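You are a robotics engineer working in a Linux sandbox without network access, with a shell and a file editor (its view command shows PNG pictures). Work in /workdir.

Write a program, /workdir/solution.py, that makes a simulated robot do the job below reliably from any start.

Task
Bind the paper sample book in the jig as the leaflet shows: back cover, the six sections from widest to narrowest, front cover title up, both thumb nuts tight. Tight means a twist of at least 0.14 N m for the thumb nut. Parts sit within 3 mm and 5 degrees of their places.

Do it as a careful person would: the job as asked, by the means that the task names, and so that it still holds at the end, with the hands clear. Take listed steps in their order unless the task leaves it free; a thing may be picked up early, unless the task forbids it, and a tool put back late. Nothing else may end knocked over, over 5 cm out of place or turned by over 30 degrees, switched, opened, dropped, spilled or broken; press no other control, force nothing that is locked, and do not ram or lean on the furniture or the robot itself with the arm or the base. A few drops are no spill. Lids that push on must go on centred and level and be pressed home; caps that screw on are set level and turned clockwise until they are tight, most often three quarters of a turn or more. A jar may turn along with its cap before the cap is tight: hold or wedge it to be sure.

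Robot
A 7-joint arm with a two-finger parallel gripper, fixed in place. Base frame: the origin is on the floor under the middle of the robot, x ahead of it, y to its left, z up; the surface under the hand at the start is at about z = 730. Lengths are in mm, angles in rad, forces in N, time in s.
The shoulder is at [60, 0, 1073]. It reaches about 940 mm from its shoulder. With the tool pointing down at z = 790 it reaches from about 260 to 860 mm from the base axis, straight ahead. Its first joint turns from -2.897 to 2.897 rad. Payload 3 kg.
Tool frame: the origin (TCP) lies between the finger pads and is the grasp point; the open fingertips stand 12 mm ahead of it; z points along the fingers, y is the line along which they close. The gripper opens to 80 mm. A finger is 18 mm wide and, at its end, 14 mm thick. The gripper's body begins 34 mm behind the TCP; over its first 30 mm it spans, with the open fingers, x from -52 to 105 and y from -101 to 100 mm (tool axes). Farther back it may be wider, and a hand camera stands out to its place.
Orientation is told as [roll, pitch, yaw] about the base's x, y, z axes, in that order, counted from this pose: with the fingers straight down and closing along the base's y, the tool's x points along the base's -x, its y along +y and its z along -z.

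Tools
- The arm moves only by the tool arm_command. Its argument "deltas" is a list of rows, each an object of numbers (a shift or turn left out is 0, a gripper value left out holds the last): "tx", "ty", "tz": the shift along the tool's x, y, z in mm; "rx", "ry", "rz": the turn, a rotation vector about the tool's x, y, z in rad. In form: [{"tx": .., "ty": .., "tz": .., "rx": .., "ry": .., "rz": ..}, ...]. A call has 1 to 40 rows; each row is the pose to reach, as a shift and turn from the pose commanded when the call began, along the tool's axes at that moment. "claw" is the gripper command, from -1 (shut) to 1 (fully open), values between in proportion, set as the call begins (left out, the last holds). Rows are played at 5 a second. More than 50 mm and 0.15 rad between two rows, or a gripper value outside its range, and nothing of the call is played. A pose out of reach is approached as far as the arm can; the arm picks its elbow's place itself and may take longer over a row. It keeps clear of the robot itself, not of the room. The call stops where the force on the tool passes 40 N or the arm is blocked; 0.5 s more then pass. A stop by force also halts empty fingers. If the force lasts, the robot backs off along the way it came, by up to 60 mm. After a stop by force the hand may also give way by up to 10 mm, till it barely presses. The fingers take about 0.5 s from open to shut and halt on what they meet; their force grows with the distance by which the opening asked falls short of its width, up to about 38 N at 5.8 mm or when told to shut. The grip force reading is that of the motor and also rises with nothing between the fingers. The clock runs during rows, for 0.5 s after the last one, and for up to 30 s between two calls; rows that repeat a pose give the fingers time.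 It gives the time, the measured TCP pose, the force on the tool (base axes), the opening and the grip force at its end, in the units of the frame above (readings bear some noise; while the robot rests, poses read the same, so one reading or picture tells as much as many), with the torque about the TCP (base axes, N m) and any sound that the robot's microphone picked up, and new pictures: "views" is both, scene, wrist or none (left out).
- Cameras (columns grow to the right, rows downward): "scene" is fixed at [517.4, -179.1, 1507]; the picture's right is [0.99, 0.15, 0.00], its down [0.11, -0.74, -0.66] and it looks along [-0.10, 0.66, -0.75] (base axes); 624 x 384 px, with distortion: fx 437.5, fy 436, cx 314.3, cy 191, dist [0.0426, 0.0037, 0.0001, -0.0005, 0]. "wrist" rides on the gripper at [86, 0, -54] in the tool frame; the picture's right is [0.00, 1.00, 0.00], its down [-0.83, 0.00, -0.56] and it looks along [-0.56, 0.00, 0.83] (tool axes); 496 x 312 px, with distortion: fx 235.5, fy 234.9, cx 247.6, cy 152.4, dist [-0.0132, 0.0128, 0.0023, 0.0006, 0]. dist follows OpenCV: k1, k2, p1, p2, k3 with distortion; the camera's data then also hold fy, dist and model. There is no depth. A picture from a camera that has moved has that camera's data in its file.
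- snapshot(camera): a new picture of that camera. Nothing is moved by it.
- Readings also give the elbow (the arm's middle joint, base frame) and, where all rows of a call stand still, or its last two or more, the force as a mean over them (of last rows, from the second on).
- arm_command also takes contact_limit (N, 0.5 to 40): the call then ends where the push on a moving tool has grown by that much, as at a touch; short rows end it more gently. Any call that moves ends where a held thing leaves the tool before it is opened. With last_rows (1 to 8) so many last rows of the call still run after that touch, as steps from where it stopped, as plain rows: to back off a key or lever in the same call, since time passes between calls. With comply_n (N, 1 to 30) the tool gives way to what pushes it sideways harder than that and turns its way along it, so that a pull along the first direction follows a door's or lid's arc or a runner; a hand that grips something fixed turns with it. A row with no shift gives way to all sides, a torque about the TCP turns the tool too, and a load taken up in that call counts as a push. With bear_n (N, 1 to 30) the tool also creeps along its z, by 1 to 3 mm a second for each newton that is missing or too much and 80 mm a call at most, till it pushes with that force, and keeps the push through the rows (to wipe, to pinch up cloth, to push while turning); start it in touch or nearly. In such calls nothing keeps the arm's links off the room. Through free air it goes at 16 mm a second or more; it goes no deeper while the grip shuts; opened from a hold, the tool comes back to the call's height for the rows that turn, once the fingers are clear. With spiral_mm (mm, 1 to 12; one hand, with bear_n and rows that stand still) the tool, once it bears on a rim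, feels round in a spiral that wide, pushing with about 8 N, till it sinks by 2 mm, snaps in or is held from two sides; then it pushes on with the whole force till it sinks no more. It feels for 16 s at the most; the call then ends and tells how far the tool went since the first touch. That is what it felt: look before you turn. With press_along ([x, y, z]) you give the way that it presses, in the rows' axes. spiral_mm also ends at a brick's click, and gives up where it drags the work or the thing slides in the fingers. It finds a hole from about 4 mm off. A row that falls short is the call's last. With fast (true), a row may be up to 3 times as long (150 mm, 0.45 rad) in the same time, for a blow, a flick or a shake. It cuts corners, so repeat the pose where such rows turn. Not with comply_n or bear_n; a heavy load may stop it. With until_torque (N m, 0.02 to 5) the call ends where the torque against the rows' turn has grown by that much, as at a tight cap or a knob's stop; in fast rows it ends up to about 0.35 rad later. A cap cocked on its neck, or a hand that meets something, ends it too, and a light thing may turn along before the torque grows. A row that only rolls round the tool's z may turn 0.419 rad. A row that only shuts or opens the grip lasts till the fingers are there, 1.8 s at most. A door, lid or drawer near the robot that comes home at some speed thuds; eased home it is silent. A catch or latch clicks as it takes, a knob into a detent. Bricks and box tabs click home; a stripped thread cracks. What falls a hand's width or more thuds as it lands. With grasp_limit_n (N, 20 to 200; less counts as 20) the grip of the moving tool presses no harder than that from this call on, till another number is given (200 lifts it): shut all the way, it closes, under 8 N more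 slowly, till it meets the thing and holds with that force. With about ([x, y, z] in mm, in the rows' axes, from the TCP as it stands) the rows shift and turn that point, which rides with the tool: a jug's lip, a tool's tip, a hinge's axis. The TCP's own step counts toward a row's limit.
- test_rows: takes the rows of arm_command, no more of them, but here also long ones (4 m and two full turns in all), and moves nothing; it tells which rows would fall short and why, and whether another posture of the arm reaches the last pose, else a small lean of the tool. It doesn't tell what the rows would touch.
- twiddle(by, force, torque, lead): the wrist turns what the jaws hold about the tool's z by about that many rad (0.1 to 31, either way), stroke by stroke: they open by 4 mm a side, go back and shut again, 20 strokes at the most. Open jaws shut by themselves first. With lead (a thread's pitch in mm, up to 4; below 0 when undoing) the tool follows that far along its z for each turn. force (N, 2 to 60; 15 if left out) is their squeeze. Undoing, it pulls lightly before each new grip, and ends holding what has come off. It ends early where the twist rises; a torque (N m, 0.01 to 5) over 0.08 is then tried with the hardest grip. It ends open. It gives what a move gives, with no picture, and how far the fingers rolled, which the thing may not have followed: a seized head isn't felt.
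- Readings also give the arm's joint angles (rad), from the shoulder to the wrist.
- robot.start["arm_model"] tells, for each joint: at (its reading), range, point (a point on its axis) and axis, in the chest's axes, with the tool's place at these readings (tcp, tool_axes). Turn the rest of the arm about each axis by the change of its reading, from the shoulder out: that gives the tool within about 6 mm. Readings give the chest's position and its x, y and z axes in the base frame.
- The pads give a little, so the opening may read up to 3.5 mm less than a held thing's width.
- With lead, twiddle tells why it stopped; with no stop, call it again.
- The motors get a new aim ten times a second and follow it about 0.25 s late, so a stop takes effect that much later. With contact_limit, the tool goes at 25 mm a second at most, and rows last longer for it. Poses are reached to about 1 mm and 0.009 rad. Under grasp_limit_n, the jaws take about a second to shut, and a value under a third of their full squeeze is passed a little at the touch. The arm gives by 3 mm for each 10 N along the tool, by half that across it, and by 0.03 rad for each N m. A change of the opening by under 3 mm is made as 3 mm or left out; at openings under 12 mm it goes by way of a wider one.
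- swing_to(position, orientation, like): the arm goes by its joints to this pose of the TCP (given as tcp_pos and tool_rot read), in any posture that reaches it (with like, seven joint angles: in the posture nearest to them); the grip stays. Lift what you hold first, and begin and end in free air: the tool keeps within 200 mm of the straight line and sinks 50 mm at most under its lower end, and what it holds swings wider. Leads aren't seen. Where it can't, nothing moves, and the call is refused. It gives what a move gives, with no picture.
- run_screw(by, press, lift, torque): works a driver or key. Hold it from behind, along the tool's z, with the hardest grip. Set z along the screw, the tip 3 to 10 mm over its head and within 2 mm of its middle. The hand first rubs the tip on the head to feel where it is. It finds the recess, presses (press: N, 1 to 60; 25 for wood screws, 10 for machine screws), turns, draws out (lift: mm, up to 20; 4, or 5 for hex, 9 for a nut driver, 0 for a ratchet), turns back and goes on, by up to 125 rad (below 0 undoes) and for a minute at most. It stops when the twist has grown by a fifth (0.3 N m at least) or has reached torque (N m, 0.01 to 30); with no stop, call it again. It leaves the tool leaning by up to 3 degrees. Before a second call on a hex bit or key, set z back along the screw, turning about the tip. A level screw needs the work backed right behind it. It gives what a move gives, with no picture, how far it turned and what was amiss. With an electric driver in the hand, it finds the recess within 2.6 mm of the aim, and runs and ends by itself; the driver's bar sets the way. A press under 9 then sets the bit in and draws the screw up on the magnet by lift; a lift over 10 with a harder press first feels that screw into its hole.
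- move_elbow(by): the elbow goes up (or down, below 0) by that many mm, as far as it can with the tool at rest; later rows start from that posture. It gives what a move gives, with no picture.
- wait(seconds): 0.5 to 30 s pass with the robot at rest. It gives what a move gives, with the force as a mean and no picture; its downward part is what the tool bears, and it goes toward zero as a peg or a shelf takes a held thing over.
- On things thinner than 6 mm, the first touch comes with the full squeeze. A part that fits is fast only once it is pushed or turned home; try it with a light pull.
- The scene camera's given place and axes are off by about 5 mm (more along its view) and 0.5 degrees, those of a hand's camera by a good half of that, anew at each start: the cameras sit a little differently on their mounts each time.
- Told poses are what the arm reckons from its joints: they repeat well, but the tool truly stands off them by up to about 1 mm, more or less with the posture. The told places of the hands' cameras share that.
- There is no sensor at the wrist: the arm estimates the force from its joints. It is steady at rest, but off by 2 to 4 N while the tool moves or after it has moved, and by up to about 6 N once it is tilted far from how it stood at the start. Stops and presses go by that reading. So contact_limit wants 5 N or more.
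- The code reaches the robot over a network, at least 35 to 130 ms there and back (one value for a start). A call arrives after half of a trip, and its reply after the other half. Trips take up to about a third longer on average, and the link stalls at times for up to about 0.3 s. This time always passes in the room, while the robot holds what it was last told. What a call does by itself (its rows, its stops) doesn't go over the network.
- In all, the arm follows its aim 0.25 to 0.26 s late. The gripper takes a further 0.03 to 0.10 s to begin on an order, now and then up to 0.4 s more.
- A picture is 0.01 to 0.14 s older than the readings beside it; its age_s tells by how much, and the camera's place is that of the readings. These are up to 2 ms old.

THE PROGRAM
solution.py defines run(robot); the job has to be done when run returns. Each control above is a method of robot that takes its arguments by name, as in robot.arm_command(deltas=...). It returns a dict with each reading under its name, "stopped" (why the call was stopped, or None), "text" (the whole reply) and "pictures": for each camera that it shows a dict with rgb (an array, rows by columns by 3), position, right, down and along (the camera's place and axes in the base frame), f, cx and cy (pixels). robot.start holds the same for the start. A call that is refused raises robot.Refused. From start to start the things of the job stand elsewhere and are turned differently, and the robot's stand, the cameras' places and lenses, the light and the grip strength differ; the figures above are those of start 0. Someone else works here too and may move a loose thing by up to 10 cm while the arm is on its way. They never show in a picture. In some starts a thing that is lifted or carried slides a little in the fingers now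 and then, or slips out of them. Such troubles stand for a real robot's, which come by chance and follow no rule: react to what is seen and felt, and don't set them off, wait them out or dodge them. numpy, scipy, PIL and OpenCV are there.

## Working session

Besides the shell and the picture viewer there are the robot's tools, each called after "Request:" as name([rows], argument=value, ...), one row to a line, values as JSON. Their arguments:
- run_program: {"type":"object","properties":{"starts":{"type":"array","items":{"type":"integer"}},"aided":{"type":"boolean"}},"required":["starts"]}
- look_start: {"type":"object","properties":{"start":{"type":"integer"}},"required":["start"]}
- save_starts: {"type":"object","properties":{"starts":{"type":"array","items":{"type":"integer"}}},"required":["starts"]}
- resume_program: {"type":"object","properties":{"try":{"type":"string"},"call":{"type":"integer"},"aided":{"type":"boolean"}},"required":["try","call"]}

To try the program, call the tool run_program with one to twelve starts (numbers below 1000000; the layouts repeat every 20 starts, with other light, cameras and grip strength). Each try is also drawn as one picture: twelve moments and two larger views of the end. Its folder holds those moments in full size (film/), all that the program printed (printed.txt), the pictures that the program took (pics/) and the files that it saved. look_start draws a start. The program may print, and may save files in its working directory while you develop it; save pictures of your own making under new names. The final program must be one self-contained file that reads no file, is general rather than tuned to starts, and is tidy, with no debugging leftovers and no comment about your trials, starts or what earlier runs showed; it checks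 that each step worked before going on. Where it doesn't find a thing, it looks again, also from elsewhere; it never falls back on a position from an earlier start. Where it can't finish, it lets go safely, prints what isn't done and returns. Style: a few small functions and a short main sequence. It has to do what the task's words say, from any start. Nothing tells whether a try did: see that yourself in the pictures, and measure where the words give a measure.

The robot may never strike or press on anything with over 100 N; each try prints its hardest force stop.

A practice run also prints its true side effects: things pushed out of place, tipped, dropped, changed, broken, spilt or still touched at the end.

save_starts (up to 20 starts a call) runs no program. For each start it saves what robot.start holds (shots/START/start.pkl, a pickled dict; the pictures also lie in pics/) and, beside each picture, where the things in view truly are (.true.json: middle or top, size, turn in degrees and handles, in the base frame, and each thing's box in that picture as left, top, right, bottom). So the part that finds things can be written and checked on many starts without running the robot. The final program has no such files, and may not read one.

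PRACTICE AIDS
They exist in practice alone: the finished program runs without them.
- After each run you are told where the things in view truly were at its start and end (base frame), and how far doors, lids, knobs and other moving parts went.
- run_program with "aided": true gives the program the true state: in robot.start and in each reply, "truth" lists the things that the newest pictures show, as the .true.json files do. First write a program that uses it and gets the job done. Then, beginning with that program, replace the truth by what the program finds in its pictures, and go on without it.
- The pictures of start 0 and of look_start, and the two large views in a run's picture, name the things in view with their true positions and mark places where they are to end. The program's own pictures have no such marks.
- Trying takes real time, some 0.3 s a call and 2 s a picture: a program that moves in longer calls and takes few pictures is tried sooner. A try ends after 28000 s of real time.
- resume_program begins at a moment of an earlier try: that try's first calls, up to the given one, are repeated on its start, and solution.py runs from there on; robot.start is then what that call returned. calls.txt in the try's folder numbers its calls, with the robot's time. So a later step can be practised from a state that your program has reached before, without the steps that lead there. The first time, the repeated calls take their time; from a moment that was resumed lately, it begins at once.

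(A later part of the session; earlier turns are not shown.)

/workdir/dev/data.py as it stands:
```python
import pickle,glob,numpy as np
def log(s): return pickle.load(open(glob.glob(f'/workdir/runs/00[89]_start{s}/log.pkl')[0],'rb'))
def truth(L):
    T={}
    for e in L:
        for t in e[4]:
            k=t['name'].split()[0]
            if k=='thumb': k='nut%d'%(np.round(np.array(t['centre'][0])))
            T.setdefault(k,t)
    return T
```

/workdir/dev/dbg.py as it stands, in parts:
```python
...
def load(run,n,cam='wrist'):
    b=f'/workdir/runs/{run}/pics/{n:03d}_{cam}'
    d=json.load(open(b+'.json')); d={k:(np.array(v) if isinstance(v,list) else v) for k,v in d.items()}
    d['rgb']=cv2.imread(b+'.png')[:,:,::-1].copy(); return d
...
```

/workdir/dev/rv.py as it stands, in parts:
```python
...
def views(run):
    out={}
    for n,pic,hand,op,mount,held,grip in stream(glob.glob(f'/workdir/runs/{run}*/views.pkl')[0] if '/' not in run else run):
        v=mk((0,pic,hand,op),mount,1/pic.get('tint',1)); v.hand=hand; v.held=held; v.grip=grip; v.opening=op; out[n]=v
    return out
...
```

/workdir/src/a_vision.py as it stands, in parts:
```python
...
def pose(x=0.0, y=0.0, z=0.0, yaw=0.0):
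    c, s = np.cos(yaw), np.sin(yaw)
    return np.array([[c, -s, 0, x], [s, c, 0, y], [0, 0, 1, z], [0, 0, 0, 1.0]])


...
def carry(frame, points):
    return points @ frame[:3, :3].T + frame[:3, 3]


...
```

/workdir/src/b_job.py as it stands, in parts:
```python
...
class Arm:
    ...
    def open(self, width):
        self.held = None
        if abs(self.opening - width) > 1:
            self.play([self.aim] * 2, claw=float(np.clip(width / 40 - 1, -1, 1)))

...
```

```bash
cd /workdir/src; cat b_job.py
```

```text
# Moving

def path(start, goal, step):
    """Poses along a straight line; the hand turns the way that its last joint allows."""
    turn = twist(goal) - twist(start) + wrap(polar(goal)[1] - polar(start)[1])
    first, last = (step_to(pose(), frame @ pose(yaw=-heading(frame))) for frame in (start, goal))
    change = last - first
    count = int(max(norm(change[:3]) / step, (abs(turn) + norm(change[3:])) / 0.13)) + 1
    return [nudge(first + change * t) @ pose(yaw=heading(start) + turn * t) for t in np.arange(1, count + 1) / count]


def misfit(frame, goal):
    """The larger of the sideways errors at two points as far apart as the posts."""
    error = step_to(frame, goal)
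    return np.hypot(error[0], abs(error[1]) + POST_X * abs(error[5]))


class Arm:
    """Moves the hand, whose frame has z up and x pointing from the camera to the fingers."""
    TO_TOOL = np.array([-1, 1, -1, -1, 1, -1])

    def __init__(self, robot):
        self.robot = robot
        self.mount = self.aim = pose()
        self.tint = 1.0
        self.held = self.grip = None
        self.read(robot.start, 1)

    def read(self, reply, trust):
        """Takes in a reply, and draws the pose thought to be commanded towards the measured one."""
        self.hand = pose(*reply["tcp_pos"])
        self.hand[:3, :3] = Rotation.from_euler("xyz", reply["tool_rot"]).as_matrix()
        self.opening = reply["gripper_width"]
        self.aim = self.aim @ nudge(step_to(self.aim, self.hand) * (1 if reply["stopped"] else trust))
        if self.held and self.opening < self.held.width - 5:
            lost, self.held = self.held, None
            raise Setback(f"the {lost.name} slipped out of the fingers")
        return reply["stopped"]

    def play(self, frames, **options):
        rows = [dict(zip(("tx", "ty", "tz", "rx", "ry", "rz"), (step_to(self.aim, frame) * self.TO_TOOL).tolist()))
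                for frame in frames]
        reply = self.robot.arm_command(deltas=rows, **options)
        self.aim = frames[-1]
        return self.read(reply, 0.6)

    def move(self, goal, step=40.0, **options):
        """Goes straight to the goal. Returns why it was stopped, if it was."""
        frames = path(self.aim, goal, step)
        for i in range(0, len(frames), 20):
            stopped = self.play(frames[i:i + 20], **options)
            if stopped:
                return stopped
        return None

    def settle(self, goal, tolerance=2.0, step=40.0):
        """Goes to the goal through free air and corrects what is left over."""
        for _ in range(6):
            if self.move(goal, step):
                raise Setback("the hand was stopped on its way")
            if misfit(self.hand, goal) < tolerance and abs(self.hand[2, 3] - goal[2, 3]) < 2 * tolerance:
                return
        if norm(step_to(self.hand, goal)[:3]) > 5:
            raise Setback("a place is out of reach")

    def travel(self, goal):
        if self.aim[2, 3] < TRAVEL_Z - 5:
            self.move(up(self.aim, TRAVEL_Z - self.aim[2, 3]), 20)
        if goal[2, 3] < TRAVEL_Z:
            self.settle(up(goal, TRAVEL_Z - goal[2, 3]), 5)
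        self.settle(goal)

    def lower(self, depth, step=0.8):
        """Goes down until the hand meets something. Returns how much of the depth is left."""
        bottom = self.hand[2, 3] - depth
        for _ in range(5):
            left = self.hand[2, 3] - bottom
            if not self.move(up(self.aim, -left), step, contact_limit=6) or self.hand[2, 3] - bottom > left - 0.7:
                break
        return self.hand[2, 3] - bottom

    def open(self, width):
        self.held = None
        if abs(self.opening - width) > 1:
            self.play([self.aim] * 2, claw=float(np.clip(width / 40 - 1, -1, 1)))

    def close_on(self, part, where):
        self.play([self.aim] * 2, claw=-1.0, grasp_limit_n=25)
        if abs(self.opening - part.width) > 4:
            raise Setback(f"the fingers missed the {part.name}")
        self.held, self.grip = part, inv(self.hand) @ where

    def look(self):
        gap = self.opening / 2
        finger = np.vstack([box(-10, 10, gap - 1.5, gap + 15, -13, 12), box(-12, 12, gap + 6, gap + 27, 30, 36)])
        picture = self.robot.snapshot(camera="wrist")["pictures"]["wrist"]
        picture = {**picture, "rgb": picture["rgb"] / self.tint}
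        return View(picture, self.mount, [carry(self.hand, finger * (1, side, 1)) for side in (1, -1)])


# The job

def grasp_pose(part, where):
    """The hand on a part: across its middle, fingertips just under a plate or just over a nut's foot."""
    return where @ pose(z=FINGERTIP + (2.5 if part is NUT else -part.height / 3), yaw=np.pi)


def covers(part, where, points):
    return (abs(carry(inv(where), points)[:, :2]) < (part.length / 2, part.width / 2)).all(1).any()


class Bench:
    """Knows where things are, and takes them."""
    HAND = np.vstack([box(-32, 52, -101, 101, 34, 64), box(-105, -60, -25, 25, 34, 80)])

    def __init__(self, arm):
        self.arm = arm
        self.views = []
        eye = View(arm.robot.start["pictures"]["scene"]).frame
        self.middle = pose(*eye[:3, 3] + eye[:3, 2] * (TABLE - eye[2, 3]) / eye[2, 2])
        self.leaflet = None
        self.last_seen = {}
        self.loose = list(LAYERS)

    def overview(self, swing=0.0):
        """Looks over the table from high up, with both cameras, and notes where the leaflet stands."""
        radius, bearing = polar(self.middle)
        self.arm.open(80)
        self.arm.travel(facing(np.clip(radius - 170, 350, 560), bearing + swing, TABLE + 280) @ pitch(-0.25))
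        self.views = [self.arm.look()]
        for view in self.views:
            score, foot = find_leaflet(view, facing(radius + 180, bearing, TABLE) @ pose(yaw=-np.pi / 2))
            if score > 0.35:
                self.leaflet = foot
                break

    def allows(self, hand):
        """Whether the hand can be there without stretching the arm or touching the leaflet."""
        if self.leaflet is not None:
            x, y, z = carry(inv(self.leaflet) @ hand, self.HAND).T
            if x.min() < 230 and x.max() > -230 and (y - z * np.tan(LEAFLET_LEAN)).max() > -15:
                return False
        return polar(hand)[0] <= REACH

    def hints(self, part, z):
        """Places where the part may be: where it was, then what overviews from several sides show."""
        if part in self.last_seen:
            yield self.last_seen[part]
        for swing in (None, 0.0, 0.45, -0.45):
            if swing is not None:
                self.overview(swing)
            found = [match for view in self.views for match in candidates(view, part, self.middle, 520, z, 4)]
            for _, where in sorted(found, key=lambda match: -match[0]):
                in_front = self.leaflet is None or (inv(self.leaflet) @ where)[1, 3] < 0
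                if in_front and 330 < polar(where)[0] < 930:
                    yield where

    def glance(self, where):
        radius, bearing = polar(where)
        self.arm.open(80)
        self.arm.travel(facing(min(radius - 60, 760), bearing, TABLE + 160))
        return self.arm.look()

    def find(self, part, hidden=()):
        """Searches for a part. Returns its pose and the view that shows it."""
        levels = {JIG: [JIG_FLOOR], NUT: [BOARD_TOP, TABLE]}.get(part, [RAIL_TOP, BOARD_TOP, TABLE])
        visited = []
        for hint in self.hints(part, levels[0]):
            if all(norm(hint[:2, 3] - other[:2, 3]) > 40 for other in visited[-4:]):
                visited.append(hint)
                view = self.glance(hint).without(hidden)
                where = recognise(view, part, hint, 130, levels)
                if where is not None:
                    self.last_seen[part] = where
                    return where, view
        raise Unfinished(f"the {part.name} can't be found")

    def make_room(self, part, where, view, least=None):
        """Draws a part nearer, by `least` or until the hand can take it, after whatever lies in its way.

        Returns whether anything was moved.
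        """
        quarters = np.round(wrap(polar(where)[1] + np.pi - heading(where)) / (np.pi / 2))
        homeward = levelled(where, where[2, 3]) @ pose(yaw=quarters * np.pi / 2)
        shifted = [pose(*homeward[:3, 0] * distance) for distance in range(0, 160, 2)]
        fingers = carry(where, np.array([(x, y, 0) for x in (-10, 10) for y in np.linspace(-1, 1, 9)])
                        * (1, part.width / 2 + FINGER_ROOM, 0))
        others = [(other, recognise(view, other, where, 170, [RAIL_TOP])) for other in self.loose if other is not part]
        others = [(other, there) for other, there in others if there is not None]
        ahead = [(other, there) for other, there in others if (inv(homeward) @ there)[0, 3] > 0]
        behind = [(other, there) for other, there in others if (inv(homeward) @ there)[0, 3] <= 0]
        if least is None:
            least = 2 * next((i for i, shift in enumerate(shifted) if self.allows(shift @ grasp_pose(part, where))
                              and not any(covers(*other, carry(shift, fingers)) for other in behind)), 0)
            least += 5 * (least > 0)
        swept = np.vstack([carry(shift, fingers) for shift in shifted[:least // 2 + 1]])
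        blocking = [other for other in ahead if covers(*other, swept)]
        if blocking:
            other, there = min(blocking, key=lambda other: (inv(homeward) @ other[1])[0, 3])
            needed = 2 * next((i for i, shift in enumerate(shifted) if not covers(other, shift @ there, swept)), 0)
            self.last_seen[other] = there
            self.make_room(other, *self.find(other), needed + 3)
        if least:
            self.draw(part, where, homeward, least)
        return bool(least or blocking)

    def draw(self, part, where, homeward, distance):
        """Slides a part towards the robot under the fingertips of the leaning hand, which reaches farther."""
        depth, breadth, _ = np.ptp(carry(inv(homeward) @ where, part.body), axis=0)
        hand = homeward @ pose(max(depth / 2 - 12, 0), 0, part.height) @ pitch(0.6) @ pose(-9, 0, FINGERTIP)
        self.arm.open(np.clip(breadth - 80, 0, 50))
        self.arm.travel(up(hand, 45))
        if misfit(confirm(part, where, self.arm.look(), LYING), where) > 6:
            raise Setback(f"the {part.name} has moved")
        self.arm.settle(up(hand, 25), step=15)
        if self.arm.lower(20, 4) > 3 or abs(self.arm.lower(10) - 5) > 3:
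            raise Setback(f"the fingertips missed the {part.name}")
        down = -self.arm.aim[2, :3] * Arm.TO_TOOL[:3]
        shift = pose(*homeward[:3, 0] * distance)
        self.arm.move(shift @ self.arm.aim, 6, bear_n=7, press_along=down.tolist())
        self.arm.move(up(self.arm.aim, 20), 10)
        self.last_seen[part] = shift @ where

    def take(self, part, target, hidden=(), turn=0.0):
        """Picks a part up so that the hand can set it on the target. Returns where it lay."""
        for _ in range(4):
            where, view = self.find(part, hidden)
            if part is NUT:
                where = pose(*where[:3, 3], polar(where)[1] - np.pi / 2 + turn)
            if not self.make_room(part, where, view):
                break
        ways = [pose(), pose(yaw=np.pi)]
        way = min(ways, key=lambda way: max(abs(twist(grasp_pose(part, f) @ way)) for f in (where, target)))
        self.arm.travel(up(grasp_pose(part, where) @ way, 60))
        self.arm.open(part.width + 12)
        where = confirm(part, where, self.arm.look(), LYING[:5] + [0.001] if part is NUT else LYING)
        self.arm.settle(up(grasp_pose(part, levelled(where, where[2, 3])) @ way, 14), 0.8, 20)
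        if self.arm.lower(14, 2) > 4.5:
            raise Setback(f"the fingers can't get down beside the {part.name}")
        self.arm.close_on(part, where)
        return where


class Book:
    """The jig and what has been put into it."""

    def __init__(self, arm, bench):
        self.arm, self.bench = arm, bench
        self.jig = None
        self.seat = pose()  # the back cover's play in the jig
        self.layers, self.nuts = [], []
        self.source = None

    def calibrate(self):
        """Finds the jig, and the wrist camera's true seat from views of it all round."""
        jig, view = self.bench.find(JIG)
        views = [view]
        for yaw in (-np.pi / 2, np.pi / 2, np.pi):
            self.arm.travel(facing(*polar(jig), TRAVEL_Z) @ pose(yaw=yaw) @ pose(10))
            views.append(self.arm.look())
        jig, support = fit(JIG, jig, views, [3, 3, 0.2, 0.002, 0.002, 0.03], [4, 4, 4, 0.006, 0.006, 0.006])
        if support[0] < 0.8:
            raise Setback("the views of the jig don't agree")
        self.arm.mount = inv(view.told) @ view.frame
        grey = np.median(sample(view.rgb, view.project(carry(jig, patch(30, 25)))), (0, 1))
        self.arm.tint *= grey / grey.mean()
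        self.bench.middle = levelled(jig, TABLE)
        self.jig = min((levelled(jig, JIG_FLOOR) @ pose(yaw=yaw) for yaw in (0, np.pi)),
                       key=lambda jig: abs(wrap(twist(grasp_pose(BACK, jig)) - 0.4)))

    def stack(self, layers):
        return [carry(self.jig @ place_of(layer) @ np.diag([1.02, 1.04, 1, 1]), layer.body) for layer in layers]

    def look(self, layers):
        """Measures the jig from above, following it if it has been moved. Returns the view."""
        for _ in range(3):
            self.arm.travel(self.jig @ pose(-10, 10, 105, np.pi))
            self.arm.open(80)
            view = self.arm.look()
            try:
                self.jig = levelled(confirm(JIG, self.jig, view.without(self.stack(layers)), STANDING), JIG_FLOOR)
                return view
            except Setback:
                self.bench.last_seen[JIG] = self.jig
                found = levelled(self.bench.find(JIG)[0], JIG_FLOOR)
                self.jig = found @ pose(yaw=np.pi * np.round(wrap(heading(self.jig) - heading(found)) / np.pi))
        raise Unfinished("the jig can't be measured")

    def holds(self, part):
        """Whether the layer lies in its place."""
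        view = self.look(self.layers + [part])
        place = self.jig @ place_of(part)
        where, support = fit(part, place, [view], SEATED)
        if support[0] < 0.6 or norm(step_to(place, where)[:3]) > 2.8 or not has_colours(view, part, where):
            return False
        if part is BACK:
            self.seat = inv(self.jig) @ levelled(fit(part, place, [view], STANDING)[0], JIG_FLOOR)
        return True

    def align(self, landmark, where, offset):
        """Brings the held part to an offset from a landmark, measuring both in the same pictures."""
        arm, part = self.arm, self.arm.held
        for _ in range(5):
            view = arm.look()
            held = confirm(part, arm.hand @ arm.grip, view, IN_HAND[:5] + [0.001] if part is NUT else IN_HAND)
            arm.grip = inv(arm.hand) @ held
            blocked = self.stack(self.layers if landmark is JIG else [])
            blocked += [carry(held, solid) for feature in part.features for solid in feature.solids]
            where = levelled(confirm(landmark, where, view.without(blocked), STANDING), where[2, 3])
            if misfit(held, where @ offset) < 0.5 and abs(step_to(held, where @ offset)[2]) < 1.5:
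                break
            arm.settle(where @ offset @ inv(arm.grip), 0.35, 10)
        return where

    def lay(self, part):
        """Threads a layer on the posts, or sets the back cover between the stops."""
        arm = self.arm
        place = self.seat @ place_of(part)
        self.source = self.bench.take(part, self.jig @ place, self.stack(self.layers))
        entry = levelled(place, JIG.height if part is BACK else POST_TIP)
        arm.travel(self.jig @ up(entry, 15) @ inv(arm.grip))
        for _ in range(3):
            self.jig = self.align(JIG, self.jig, up(entry, 3))
            if self.sink(JIG_FLOOR + entry[2, 3], JIG_FLOOR + place[2, 3]):
                arm.open(part.width + 8)
                return
            arm.settle(self.jig @ up(entry, 10) @ inv(arm.grip), step=5)
        raise Setback(f"the {part.name} won't go in")

    def sink(self, entry, level):
        """Lowers the held layer past the entry's height until it, or a fingertip, is just over the level."""
        arm = self.arm

        def gap():
            return min(arm.hand[2, 3] - FINGERTIP, (arm.hand @ arm.grip)[2, 3]) - level

        caught = arm.lower(min(16, gap() - 0.5)) > 1.5
        if not self.kept_grip() or (arm.hand @ arm.grip)[2, 3] > entry - 1:
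            return False
        if caught and gap() > 2:  # on the shoulder under the posts' threads
            arm.play([arm.aim] * 2, bear_n=7, spiral_mm=2)
            arm.aim = arm.hand
        if gap() > 4:
            arm.lower(gap() - 3, 3)
        if 1 < gap() < 5:
            arm.lower(gap() - 0.5, 0.5)
        return gap() < 2.5

    def kept_grip(self):
        """Whether the held part is still where it was in the fingers, not pushed up or tipped by a post."""
        arm = self.arm
        expected = arm.hand @ arm.grip
        change = step_to(expected, fit(arm.held, expected, [arm.look()], IN_HAND)[0])
        arm.grip = arm.grip @ nudge(change)
        return change[2] + POST_X * abs(change[4]) < 3

    def add(self, part):
        for _ in range(TRIES):
            self.attempt(self.lay, part)
            if self.holds(part):
                self.layers.append(part)
                self.bench.loose.remove(part)
                return
        raise Unfinished(f"the {part.name} isn't in its place")

    def start_nut(self, x, turn):
        """Sets a nut on the tip of a post."""
        arm = self.arm
        post = self.jig @ self.seat @ pose(x, POST_Y)
        self.bench.last_seen.pop(NUT, None)
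        fastened = [carry(self.jig @ pose(other, POST_Y, 44), NUT.body) for other in self.nuts]
        self.source = self.bench.take(NUT, post, fastened + self.stack(self.layers), turn)
        over = pose(z=POST_TIP)
        arm.travel(post @ up(over, 15) @ inv(arm.grip))
        for _ in range(3):
            post = self.align(posts(44, [(0, 0)]), post, up(over, 3))
            if 1 < arm.lower(3 + 7, 0.5) < 5.2:
                return self.tighten(post)
            arm.settle(post @ up(over, 10) @ inv(arm.grip), step=5)
        raise Setback("the nut won't go on its post")

    def tighten(self, post):
        arm = self.arm
        arm.held = None
        for _ in range(7):
            stopped = arm.read(arm.robot.twiddle(by=12, force=15, torque=TORQUE, lead=1), 1)
            if stopped and "torque" in stopped:
                return True
            arm.settle(pose(*post[:2, 3], max(arm.hand[2, 3], JIG_FLOOR + 44 + FINGERTIP + 2), heading(arm.hand)), 0.6)
        raise Setback("the nut doesn't come tight")

    def fasten(self, x):
        for attempt in range(TRIES):
            tight = self.attempt(self.start_nut, x, attempt * np.pi / 3)
            view = self.look(self.layers)
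            place = self.jig @ self.seat @ pose(x, POST_Y, 44)
            where, support = fit(NUT, place, [view], [0.5, 0.5, 2, 0.001, 0.001, 0.001])
            if tight and support.mean() > 0.5 and norm(step_to(place, where)[:3]) < 2:
                self.nuts.append(x)
                return
        raise Unfinished("a thumb nut isn't tight")

    def attempt(self, step, *arguments):
        """Runs a step. After a setback, the hand puts back what it holds and lets go."""
        try:
            return step(*arguments)
        except Setback as setback:
            print(f"Setback: {setback}")
            self.let_go()
            return None

    def let_go(self):
        arm = self.arm
        try:
            if arm.held:
                arm.travel(up(self.source, 12) @ inv(arm.grip))
                arm.lower(12)
        except Setback as setback:
            print(f"Setback: {setback}")
        arm.open(min(80, max(arm.opening + 8, 20)))


def run(robot):
    arm = Arm(robot)
    bench = Bench(arm)
    book = Book(arm, bench)
    try:
        bench.overview()
        book.calibrate()
        bench.overview()
        for part in LAYERS:
            book.add(part)
        for x in (-POST_X, POST_X):
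            book.fasten(x)
        print("The book is bound.")
    except (Unfinished, Setback, robot.Refused) as reason:
        print(f"Not done: {reason}")
        book.let_go()
    arm.move(up(arm.aim, max(0, TABLE + 200 - arm.aim[2, 3])))
```

```bash
cd /workdir/src; cat c_debug.py; ls /workdir /workdir/dev; cat /workdir/dev/rv.py; cat /workdir/dev/v2.py
```

```text
# ---- development hooks ----
import sys, pickle, time
_T0=time.time(); _TRUE={}
sys.path.insert(0,'/workdir/dev')
import dbg
from dbg import p6
np.set_printoptions(precision=2,suppress=True,linewidth=200)
_M=sys.modules.get(__name__)
_F=open('trace.txt','w'); _S={'n':0,'t':0,'arm':None,'pic':0}; _LOG=[]
def _tr(*a): print(f"[{_S['n']} {_S['t']:.0f}s {(time.time()-_T0)/60:.1f}m]",*a,file=_F,flush=True)
def _truth(items):
    _S['truth']=items
    for t in items:
        key=(tuple(t['centre']),t['yaw'],t['tilt']); olds=_TRUE.setdefault(t['name'],[])
        same=lambda o: norm(np.subtract(o[0],key[0]))<1.8 and abs(o[1]-key[1])<1.5 and abs(o[2]-key[2])<1.5
        if not any(same(o) for o in olds[-(3 if 'nut' in t['name'] else 1):]):
            if olds: _tr('    TRUE',t['name'],*key)
            olds.append(key)
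class _R:
    def __init__(s,r): s.r=r; s.start=r.start; s.Refused=r.Refused
    def __getattr__(s,k):
        f=getattr(s.r,k)
        def g(**kw):
            r=f(**kw); _S['n']+=1; _S['t']=r.get('time',_S['t']) or _S['t']
            if r.get('stopped'): _tr('STOP',k,r['stopped'][:110],r.get('tcp_pos'),r.get('force'),r.get('gripper_width'))
            extra={a:b for a,b in r.items() if a not in ('stopped','text','time','tcp_pos','tool_rot','force','wrist_torque','gripper_width','grip_force','joint angles','elbow','chest position','chest axes','pictures','truth','taken','mean force','stops so far') and not a.startswith(('joints allow','stopped in'))}
            if extra: _tr('EXTRA',k,extra)
            if 'spiral_mm' in kw or k=='twiddle': _tr('TEXT',r['text'][:420].replace('\n',' | '))
            if k=='snapshot': _truth(r.get('truth') or [])
            return r
        return g
_look=Arm.look
def _look2(s):
    v=_look(s); v.picture['n']=_S['n']
    pickle.dump((_S['n'],{**v.picture,'rgb':(v.picture['rgb']*s.tint).round().astype(np.uint8),'tint':s.tint,'truth':_S.get('truth')},s.hand,s.opening,s.mount,s.held and s.held.name,s.grip),open('views.pkl','ab')); return v
Arm.look=_look2
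_fit=fit; _Q=[0]
def fit(part,guess,views,slack,mount_slack=None):
    w,s=_fit(part,guess,views,slack,mount_slack)
    if not _Q[0]:
        d=step_to(guess,w); _tr('  fit',part.name,p6(w),'d',np.r_[d[:3],np.degrees(d[3:])],s)
        pickle.dump((views[0].picture.get('n'),part.name,guess,w,s,views[0].hidden),open('fits.pkl','ab'))
    return w,s
_rec=recognise
def recognise(view,part,middle,reach,levels):
    _Q[0]+=1; w=_rec(view,part,middle,reach,levels); _Q[0]-=1
    if w is not None or reach<150: _tr('  recognise',part.name,w is not None and p6(w))
    return w
def _wrap(cls,name,show=lambda s,r:''):
    f=getattr(cls,name)
    def g(s,*a,**k):
        args=[x.name if isinstance(x,Part) else round(x,1) for x in a if isinstance(x,(Part,int,float))]
        if name not in ('lower','close_on'): _tr(name,*args)
        try: r=f(s,*a,**k)
        except Setback as e: _tr('  !! in',name,e); raise
        if show(s,r): _tr('  ->',name,*args,show(s,r))
        return r
    setattr(cls,name,g)
_wrap(Arm,'lower',lambda s,r:f'left {r:.1f} z {s.hand[2,3]:.1f}'); _wrap(Arm,'close_on',lambda s,r:f'{s.opening} {p6(s.grip)}')
_wrap(Bench,'overview',lambda s,r:s.leaflet is not None and p6(s.leaflet))
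for _n in ('find','draw','take'): _wrap(Bench,_n)
_wrap(Book,'calibrate',lambda s,r:p6(s.arm.mount)); _wrap(Book,'holds',lambda s,r:f'{r} seat {p6(s.seat)}'); _wrap(Book,'align',lambda s,r:'grip '+p6(s.arm.grip))
for _n in ('lay','fasten','let_go'): _wrap(Book,_n)
_wrap(Book,'sink',lambda s,r:f'{r}')
_run=run
def run(robot): _truth(robot.start.get('truth') or []); _run(_R(robot))
/workdir:
__pycache__
dev
pics
runs
shots
solution.py
src
start0
v

/workdir/dev:
__pycache__
base.py
col.py
colS.pkl
data.py
dbg.py
fit0.py
gains.pkl
j1.py
l1.py
l2.py
m1.py
m2.py
mech.py
mont.py
mounts.pkl
r1.py
r2.py
r3.py
r3_0.pkl
r3_10.pkl
r3s.py
r4.py
r5.py
r6.py
rv.py
t.py
t1.py
t2.py
v2.py
vis.py
from v2 import *
import glob
def stream(f):
    o=[]
    with open(f,'rb') as h:
        while True:
            try: o.append(pickle.load(h))
            except EOFError: return o
PARTS={p.name:p for p in LAYERS+[NUT,JIG]}
def views(run):
    out={}
    for n,pic,hand,op,mount,held,grip in stream(glob.glob(f'/workdir/runs/{run}*/views.pkl')[0] if '/' not in run else run):
        v=mk((0,pic,hand,op),mount,1/pic.get('tint',1)); v.hand=hand; v.held=held; v.grip=grip; v.opening=op; out[n]=v
    return out
def fits(run): return stream(glob.glob(f'/workdir/runs/{run}*/fits.pkl')[0])
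def crop(v,pt,r=(40,40),sc=6,items=(),gamma=0.8,text=''):
    c=v.project(np.array(pt,float)).astype(int); im=dbg.overlay(V,v,items,sc=sc,gamma=gamma)
    x0=max(0,c[0]-r[0])*sc;y0=max(0,c[1]-r[1])*sc
    im=im[y0:y0+2*r[1]*sc,x0:x0+2*r[0]*sc].copy(); cv2.putText(im,text,(5,18),0,0.6,(255,255,255),2); return im
import sys; sys.path.insert(0,'/workdir/src')
from a_vision import *
import a_vision as V
from data import log,truth
import dbg,pickle,time
from dbg import p6
np.set_printoptions(precision=2,suppress=True,linewidth=200)
GAIN=pickle.load(open('/workdir/dev/gains.pkl','rb'))
def mk(e,mount=np.eye(4),gain=1):
    w=e[3]/2
    fingers=[carry(e[2],np.vstack([box(-10,10,w-1.5,w+15,-13,12),box(-12,12,w+6,w+27,30,36)])*(1,k,1)) for k in (1,-1)]
    return View({**e[1],'rgb':e[1]['rgb']*gain},mount,fingers)
```

View /workdir/start0/pics/000_scene.png

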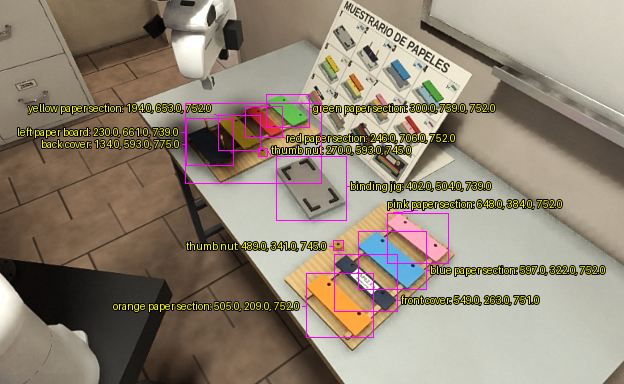

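```bash
cd /workdir/runs; ls; nproc; free -g; ls 012_start4*; head -150 012_start4*/trace.txt
```

```text
002_start3
003_start0
004_start0
004_start6
005_start0
006_start0
007_start7
008_start0
008_start1
008_start2
008_start3
008_start4
008_start5
008_start6
008_start7
008_start8
008_start9
009_start10
009_start11
009_start12
009_start13
009_start14
009_start15
009_start16
009_start17
009_start18
009_start19
010_start7
011_start7
012_start1
012_start2
012_start3
012_start4
2
               total        used        free      shared  buff/cache   available
Mem:               3           0           3           0           0           3
Swap:              0           0           0
calls.txt
film
film.png
fits.pkl
pics
printed.txt
solution.py
trace.txt
views.pkl
[0 0s 0.0m]     TRUE thumb nut (413.0, 454.0, 745.0) -50.0 0
[0 0s 0.0m] overview
[2 3s 0.1m]   -> overview [432.82 705.59 730.00 r0.00 p0.00 y-43.78]
[2 3s 0.1m] calibrate
[2 3s 0.1m] find jig
[4 6s 0.3m]   recognise jig [320.22 572.78 745.65 r-0.07 p-0.03 y135.44]
[11 19s 0.9m]   fit jig [317.17 571.46 745.65 r0.05 p0.09 y134.95] d [ 1.25  3.07  0.    0.12  0.12 -0.48] [0.99]
[11 19s 0.9m]   -> calibrate [1.49 -2.96 0.61 r-0.21 p0.13 y0.36]
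[11 19s 0.9m] overview
[14 26s 1.2m]   -> overview [431.04 704.99 730.00 r0.00 p0.00 y-44.50]
[14 26s 1.2m] lay back cover
[14 26s 1.2m] take back cover
[14 26s 1.2m] find back cover
[16 30s 1.4m]   recognise back cover [63.47 664.02 749.17 r-0.05 p0.06 y-43.22]
[16 30s 1.4m]   recognise yellow section [121.81 726.11 749.11 r-0.02 p0.02 y-43.39]
[16 30s 1.4m]   recognise red section [172.41 779.24 749.43 r-0.03 p-0.06 y-43.63]
[20 36s 1.6m]   fit back cover [63.54 664.06 749.82 r-0.14 p-0.01 y-43.28] d [ 0.02  0.07  0.65 -0.09 -0.07 -0.06] [0.91 0.8 ]
[22 39s 1.8m]   -> lower 14 2 left 0.0 z 760.2
[23 41s 1.9m]   -> close_on back cover 57.1 [0.07 -0.37 -10.68 r-0.03 p-0.41 y-179.87]
[26 46s 2.2m] align jig
[27 46s 2.3m]     TRUE back cover (317.0, 571.0, 788.0) -45.0 0
[27 46s 2.3m]   fit back cover [315.91 570.27 762.24 r-0.47 p-0.81 y-44.40] d [ 0.21 -2.05 -0.47 -0.61 -0.69  0.26] [0.95 0.68]
[27 46s 2.3m]   fit jig [316.97 571.80 744.18 r-0.00 p-0.02 y-45.05] d [-0.38  0.1   0.18 -0.   -0.02 -0.01] [0.89]
[32 50s 2.5m]     TRUE back cover (319.0, 573.0, 777.0) -45.0 1
[32 50s 2.5m]   fit back cover [317.45 572.00 751.66 r0.20 p0.11 y-45.24] d [ 0.46  0.46  0.73  0.27  0.52 -0.21] [0.93 0.84]
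[32 50s 2.5m]   fit jig [317.74 572.43 744.04 r-0.00 p-0.00 y-45.00] d [ 0.1   0.99  0.04 -0.   -0.    0.05] [0.86]
[36 52s 2.7m]   fit back cover [317.45 572.72 750.36 r0.13 p0.04 y-44.83] d [-0.23 -0.02 -0.11  0.1  -0.07  0.01] [0.95 0.76]
[36 52s 2.7m]   fit jig [317.60 572.64 743.85 r-0.01 p-0.01 y-45.00] d [-0.25  0.05 -0.15 -0.01 -0.01 -0.  ] [0.77]
[36 52s 2.7m]   -> align jig grip [-0.36 1.22 -10.53 r-0.27 p-0.65 y-179.82]
[36 52s 2.7m] sink 748.0 744.0
[37 55s 2.8m] STOP arm_command stopped in row 6: the force on the tool changed by as much as was asked; the commanded pose now lies on the ro [318.0, 573.5, 759.5] [-0.3, -0.8, 0.1] 57.1
[38 56s 2.9m] STOP arm_command stopped in row 4: the force on the tool changed by as much as was asked; the commanded pose now lies on the ro [317.9, 573.4, 759.2] [-1.4, -1.8, 1.7] 57.1
[38 56s 2.9m]   -> lower 4.4 left 2.7 z 759.2
[39 56s 2.9m]     TRUE back cover (318.0, 573.0, 774.0) -45.0 1
[39 56s 2.9m]   fit back cover [317.15 572.57 748.71 r0.20 p-0.07 y-44.96] d [-0.19  0.03  0.05  0.06 -0.06  0.05] [0.96 0.83]
[39 56s 2.9m]   -> sink 748.0 744.0 False
[40 57s 3.0m] align jig
[41 57s 3.1m]     TRUE back cover (319.0, 573.0, 783.0) -45.0 1
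[41 57s 3.1m]   fit back cover [318.25 572.22 758.12 r0.17 p0.21 y-44.91] d [ 0.12 -0.25  0.11 -0.02  0.23 -0.07] [0.94 0.74]
[41 57s 3.1m]   fit jig [316.51 571.41 744.15 r-0.00 p-0.02 y-45.00] d [ 0.1  -1.64  0.15 -0.   -0.02 -0.  ] [0.86]
[43 58s 3.1m]     TRUE back cover (318.0, 573.0, 776.0) -45.0 0
[43 58s 3.1m]   fit back cover [316.62 571.48 750.45 r-0.23 p-0.35 y-44.81] d [-0.05  0.31  0.12 -0.   -0.27  0.04] [0.95 0.8 ]
[43 58s 3.1m]   fit jig [317.63 572.56 743.94 r-0.01 p-0.01 y-44.97] d [-0.02  1.61 -0.06 -0.01 -0.01  0.03] [0.81]
[50 64s 3.5m]   fit back cover [317.22 572.83 751.30 r-0.12 p0.37 y-45.37] d [-0.04 -0.27 -0.35 -0.01  0.03  0.01] [0.91 0.83]
[50 64s 3.5m]   fit jig [317.37 572.52 744.09 r-0.00 p-0.01 y-44.91] d [-0.16 -0.21  0.09 -0.   -0.01  0.06] [0.82]
[57 69s 3.8m]   fit back cover [317.47 571.96 751.25 r-0.18 p-0.25 y-45.14] d [-0.32  0.16  0.05  0.11  0.06  0.17] [0.92 0.87]
[57 69s 3.8m]   fit jig [317.47 572.80 744.00 r-0.01 p-0.00 y-44.83] d [-0.13  0.26 -0.   -0.01 -0.    0.08] [0.83]
[63 74s 4.1m]   fit back cover [317.78 572.83 751.02 r-0.13 p-0.13 y-45.18] d [ 0.32  0.12  0.17 -0.    0.01 -0.26] [0.97 0.89]
[63 74s 4.1m]   fit jig [317.61 572.51 744.10 r-0.01 p-0.01 y-44.95] d [ 0.3  -0.1   0.1  -0.01 -0.01 -0.12] [0.83]
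[68 78s 4.4m]   -> align jig grip [-0.20 1.12 -10.38 r-0.13 p-0.65 y-179.88]
[68 78s 4.4m] sink 748.0 744.0
[69 80s 4.5m] STOP arm_command stopped in row 6: the force on the tool changed by as much as was asked; the commanded pose now lies on the ro [318.4, 573.3, 759.1] [-0.2, 1.0, 0.5] 57.1
[70 81s 4.6m] STOP arm_command stopped in row 4: the force on the tool changed by as much as was asked; the commanded pose now lies on the ro [318.2, 573.3, 758.6] [-0.1, 0.0, -0.8] 57.1
[70 81s 4.6m]   -> lower 4.8 left 2.1 z 758.6
[71 81s 4.6m]     TRUE back cover (318.0, 573.0, 774.0) -45.0 0
[71 81s 4.6m]   fit back cover [317.26 572.35 748.29 r0.07 p-0.20 y-45.02] d [-0.1  -0.24  0.08  0.03 -0.07  0.05] [0.95 0.88]
[71 81s 4.6m]   -> sink 748.0 744.0 False
[72 82s 4.7m] align jig
[73 82s 4.7m]     TRUE back cover (319.0, 573.0, 783.0) -45.0 0
[73 82s 4.7m]   fit back cover [318.01 572.16 758.05 r0.11 p0.05 y-45.09] d [ 0.31  0.04 -0.14  0.03  0.24 -0.07] [0.94 0.77]
[73 82s 4.7m]   fit jig [316.37 571.35 744.12 r-0.00 p-0.01 y-45.06] d [-0.06 -1.7   0.12 -0.   -0.01 -0.11] [0.85]
[78 86s 5.0m]     TRUE back cover (317.0, 572.0, 776.0) -45.0 0
[78 86s 5.0m]   fit back cover [316.30 571.37 750.78 r-0.36 p-0.06 y-44.64] d [-0.08  0.01 -0.08 -0.01 -0.22  0.04] [0.94 0.86]
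[78 86s 5.0m]   fit jig [317.46 572.47 744.03 r-0.01 p-0.01 y-44.96] d [-0.02  1.56  0.03 -0.01 -0.01  0.1 ] [0.79]
[85 92s 5.3m]     TRUE back cover (319.0, 574.0, 777.0) -45.0 0
[85 92s 5.3m]   fit back cover [317.51 572.77 751.60 r0.03 p-0.13 y-45.02] d [-0.14 -0.23  0.33 -0.12  0.04  0.03] [0.94 0.89]
[85 92s 5.3m]   fit jig [317.35 572.71 743.86 r-0.00 p0.00 y-44.95] d [-0.25  0.09 -0.14 -0.    0.    0.02] [0.8]
[85 92s 5.3m]   -> align jig grip [-0.19 1.54 -10.20 r-0.20 p-0.65 y-179.83]
[85 92s 5.3m] sink 748.0 744.0
[86 94s 5.5m] STOP arm_command stopped in row 7: the force on the tool changed by as much as was asked; the commanded pose now lies on the ro [318.0, 573.5, 759.3] [-1.6, -1.1, 0.6] 57.1
[87 96s 5.6m] STOP arm_command stopped in row 4: the force on the tool changed by as much as was asked; the commanded pose now lies on the ro [317.9, 573.4, 758.8] [-1.9, 0.3, -1.7] 57.1
[87 96s 5.6m]   -> lower 5.3 left 2.3 z 758.8
[88 96s 5.6m]     TRUE back cover (318.0, 573.0, 774.0) -45.0 0
[88 96s 5.6m]   fit back cover [317.13 572.45 748.30 r-0.05 p-0.11 y-44.98] d [ 0.03  0.31 -0.3   0.03  0.03  0.04] [0.94 0.86]
[88 96s 5.6m]   -> sink 748.0 744.0 False
[89 97s 5.6m]   !! in lay the back cover won't go in
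[89 97s 5.6m] let_go
[93 105s 5.9m]   -> lower 12 left 0.0 z 760.9
[94 106s 5.9m] holds back cover
[98 111s 6.2m]     TRUE back cover (65.0, 665.0, 775.0) -43.0 0
[98 111s 6.2m]   fit jig [316.83 571.91 744.18 r-0.01 p-0.01 y-45.00] d [ 0.2  -0.93  0.18 -0.01 -0.01 -0.06] [1.]
[98 111s 6.2m]   fit back cover [317.61 571.36 744.70 r-0.14 p0.34 y-45.04] d [ 0.94  0.17  0.7  -0.14  0.34 -0.04] [0.52 0.02]
[98 111s 6.2m]   -> holds back cover False seat [0.00 0.00 0.00 r0.00 p0.00 y0.00]
[98 111s 6.2m] lay back cover
[98 111s 6.2m] take back cover
[98 111s 6.2m] find back cover
[100 113s 6.3m]   recognise back cover [62.87 663.35 749.45 r-0.04 p0.07 y-43.02]
[100 113s 6.3m]   recognise yellow section [121.11 726.39 749.09 r-0.03 p0.02 y-43.17]
[100 113s 6.3m]   recognise red section [171.53 779.55 749.57 r-0.03 p-0.05 y-43.42]
[104 119s 6.6m]   fit back cover [63.81 663.75 749.77 r-0.14 p-0.02 y-43.19] d [ 0.41  0.93  0.32 -0.1  -0.09 -0.16] [0.88 0.84]
[106 122s 6.7m]   -> lower 14 2 left -0.3 z 760.0
[107 124s 6.9m]   -> close_on back cover 57.1 [-0.08 0.19 -10.33 r-0.26 p-0.25 y179.93]
[110 128s 7.2m] align jig
[111 128s 7.2m]     TRUE back cover (317.0, 572.0, 788.0) -45.0 0
[111 128s 7.2m]   fit back cover [315.75 571.45 762.81 r-0.13 p0.18 y-44.67] d [ 0.04 -1.28  0.14 -0.16  0.14  0.12] [0.95 0.76]
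[111 128s 7.2m]   fit jig [317.15 571.69 744.23 r0.00 p-0.02 y-45.08] d [ 0.38  0.07  0.23  0.   -0.02 -0.08] [0.89]
[115 131s 7.4m]     TRUE back cover (318.0, 573.0, 776.0) -45.0 0
[115 131s 7.4m]   fit back cover [317.05 571.74 750.39 r-0.20 p0.06 y-45.08] d [ 0.23  0.08 -0.02 -0.01 -0.12 -0.01] [0.89 0.85]
[115 131s 7.4m]   fit jig [317.80 572.45 743.96 r-0.01 p-0.01 y-45.00] d [-0.08  1.   -0.04 -0.01 -0.01  0.08] [0.77]
[122 136s 7.8m]   fit back cover [317.84 572.66 751.51 r-0.47 p0.08 y-45.10] d [-0.38 -0.03  0.01 -0.04  0.02 -0.01] [0.91 0.68]
[122 136s 7.8m]   fit jig [317.50 572.36 744.02 r-0.01 p-0.02 y-44.99] d [-0.15 -0.27  0.02 -0.01 -0.02  0.01] [0.85]
[129 142s 8.1m]   fit back cover [317.38 572.26 750.48 r0.22 p-0.04 y-45.07] d [-0.06 -0.01  0.28  0.11 -0.01  0.03] [0.92 0.82]
[129 142s 8.2m]   fit jig [317.47 572.72 743.99 r-0.00 p-0.01 y-44.99] d [-0.28  0.23 -0.01 -0.   -0.01  0.  ] [0.77]
[133 145s 8.4m]   fit back cover [317.33 572.98 750.63 r-0.26 p0.08 y-45.22] d [-0.01  0.19 -0.66 -0.08 -0.05 -0.09] [0.93 0.79]
[133 145s 8.4m]   fit jig [317.48 572.48 743.95 r-0.01 p-0.00 y-44.96] d [ 0.18 -0.17 -0.05 -0.01 -0.    0.03] [0.82]
[136 148s 8.5m]   -> align jig grip [0.11 1.23 -10.57 r-0.43 p-0.27 y179.97]
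[136 148s 8.5m] sink 748.0 744.0
[137 150s 8.7m]   -> lower 5.0 left 0.5 z 757.0
[138 150s 8.7m]     TRUE back cover (318.0, 573.0, 772.0) -45.0 0
[138 150s 8.7m]   fit back cover [316.82 572.34 746.70 r0.01 p0.13 y-44.68] d [-0.28  0.03  0.28 -0.19  0.11  0.14] [0.93 0.78]
[138 150s 8.7m]   -> sink 748.0 744.0 True
[139 151s 8.8m] holds back cover
[143 154s 9.0m]     TRUE back cover (318.0, 573.0, 770.0) -45.0 0
[143 154s 9.0m]   fit jig [316.62 571.74 744.19 r-0.00 p-0.01 y-45.02] d [-0.09 -1.13  0.19 -0.   -0.01 -0.05] [0.98]
[143 154s 9.0m]   fit back cover [316.96 571.82 744.67 r-0.25 p-0.06 y-44.86] d [ 0.19  0.29  0.67 -0.25 -0.06  0.16] [0.95 0.81]
[143 154s 9.0m]   fit back cover [316.84 571.94 744.09 r-0.01 p0.01 y-44.93] d [ 0.02  0.29  0.09 -0.01  0.01  0.08] [0.93 0.66]
[143 154s 9.0m]   -> holds back cover True seat [0.02 0.29 0.00 r0.00 p0.00 y0.08]
[143 154s 9.0m] lay blue section
[143 154s 9.0m] take blue section
[143 154s 9.0m] find blue section
[145 159s 9.2m]   recognise blue section [514.84 414.52 749.46 r-0.02 p0.02 y-49.69]
[145 159s 9.2m]   recognise pink section [576.10 466.35 749.42 r-0.03 p-0.01 y-49.70]
[145 159s 9.2m]   recognise front cover [456.65 365.34 749.65 r0.00 p0.02 y-49.75]
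[149 165s 9.5m]   fit blue section [514.69 414.78 750.01 r-0.08 p0.03 y-49.83] d [-0.3   0.05  0.55 -0.06  0.01 -0.14] [0.98 1.  ]
[151 169s 9.6m]   -> lower 14 2 left -0.1 z 760.3
[152 171s 9.7m]   -> close_on blue section 55.3 [0.20 0.47 -10.19 r-0.49 p0.15 y179.76]
[155 175s 10.1m] align jig
[156 175s 10.1m]     TRUE blue paper section (318.0, 574.0, 814.0) -45.0 0
[156 175s 10.1m]   fit blue section [317.06 573.12 811.95 r-0.47 p-0.22 y-44.90] d [ 0.1  -0.59  0.14 -0.27 -0.08  0.12] [0.99 1.  ]
[156 175s 10.1m]   fit jig [316.85 571.92 744.23 r-0.00 p-0.02 y-45.02] d [ 0.04  0.3   0.23 -0.   -0.02 -0.01] [0.97]
[158 176s 10.2m]     TRUE blue paper section (318.0, 574.0, 802.0) -45.0 0
[158 176s 10.2m]   fit blue section [317.13 572.75 800.44 r-0.06 p0.12 y-44.88] d [-0.28 -0.2   0.39  0.07  0.05  0.01] [0.99 0.98]
[158 176s 10.2m]   fit jig [317.14 572.01 744.10 r0.00 p-0.01 y-45.04] d [ 0.14  0.27  0.1   0.   -0.01 -0.02] [0.96]
[161 178s 10.3m]   fit blue section [318.18 572.66 798.92 r-0.08 p0.11 y-44.88] d [ 0.24  0.11 -0.41 -0.02 -0.01 -0.  ] [0.99 1.  ]
[161 178s 10.3m]   fit jig [317.22 571.92 744.05 r0.00 p-0.01 y-44.92] d [ 0.12 -0.01  0.05  0.   -0.01  0.12] [0.96]
[161 178s 10.3m]   -> align jig grip [0.13 1.14 -10.06 r-0.71 p0.11 y179.90]
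[161 178s 10.3m] sink 797.0 748.0
[163 184s 10.7m]   -> lower 16 left 0.3 z 793.3
[164 184s 10.7m]     TRUE blue paper section (319.0, 574.0, 785.0) -45.0 0
[164 184s 10.7m]   fit blue section [317.60 572.87 783.14 r0.00 p0.10 y-44.91] d [-0.42  0.02 -0.08  0.02 -0.01 -0.02] [0.99 0.69]
[165 187s 10.9m]   -> lower 30.3 3 left 0.1 z 763.1
[166 189s 11.0m]   -> lower 2.6 0.5 left 0.3 z 760.8
[166 189s 11.0m]   -> sink 797.0 748.0 True
[167 190s 11.1m] holds blue section
[171 194s 11.2m]     TRUE blue paper section (319.0, 574.0, 751.0) -45.0 0
[171 194s 11.2m]   fit jig [316.61 571.87 744.17 r-0.00 p-0.01 y-44.99] d [-0.4  -0.47  0.17 -0.   -0.01 -0.06] [0.92]
[171 194s 11.2m]   fit blue section [317.99 572.81 748.46 r-0.09 p0.07 y-44.89] d [ 0.31  0.64  0.46 -0.09  0.07  0.09] [0.99 0.73]
[171 194s 11.2m]   -> holds blue section True seat [0.02 0.29 0.00 r0.00 p0.00 y0.08]
[171 194s 11.2m] lay green section
[171 194s 11.2m] take green section
```

```bash
cd /workdir/dev; cat data.py; cat > q1.py <<'E'
from rv import *
import json
from scipy.spatial.transform import Rotation as R
C=np.array([-86.2,0,54.2])
for s in range(20):
    st=pickle.load(open(f'/workdir/shots/{s}/start.pkl','rb'))
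    h=pose(*st['tcp_pos']); h[:3,:3]=R.from_euler('xyz',st['tool_rot']).as_matrix()
    w=np.array(st['pictures']['wrist']['position'])-carry(h,C)
    line=f'{s} start W {w}'
    if s in (1,2,3,4):
        vs=views(f'012_start{s}'); d=np.array([v.told[:3,3]-carry(v.hand,C) for v in vs.values()])
        line+=f' run mean {d.mean(0)} sd {d.std(0)}'
    t=json.load(open(glob.glob(f'/workdir/shots/{s}/*scene*true.json')[0]))
    t=t if isinstance(t,list) else t.get('things',t)
    j=[x for x in t if 'jig' in x['name']]
    if j:
        j=j[0]; b=np.degrees(np.arctan2(j['centre'][1],j['centre'][0]-60))
        line+=f" jig yaw {j['yaw']} rel bearing {j['yaw']-b+90:.0f} "+str([ (x['name'][:3],int(x['yaw']-j['yaw'])) for x in t if 'section' in x['name'] or 'cover' in x['name']])
    print(line)
E
python3 q1.py
```

```text
import pickle,glob,numpy as np
def log(s): return pickle.load(open(glob.glob(f'/workdir/runs/00[89]_start{s}/log.pkl')[0],'rb'))
def truth(L):
    T={}
    for e in L:
        for t in e[4]:
            k=t['name'].split()[0]
            if k=='thumb': k='nut%d'%(np.round(np.array(t['centre'][0])))
            T.setdefault(k,t)
    return TTraceback (most recent call last):
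  File "/workdir/dev/q1.py", line 13, in <module>
    t=json.load(open(glob.glob(f'/workdir/shots/{s}/*scene*true.json')[0]))
                     ~~~~~~~~~~~~~~~~~~~~~~~~~~~~~~~~~~~~~~~~~~~~~~~~~^^^
IndexError: list index out of range
```

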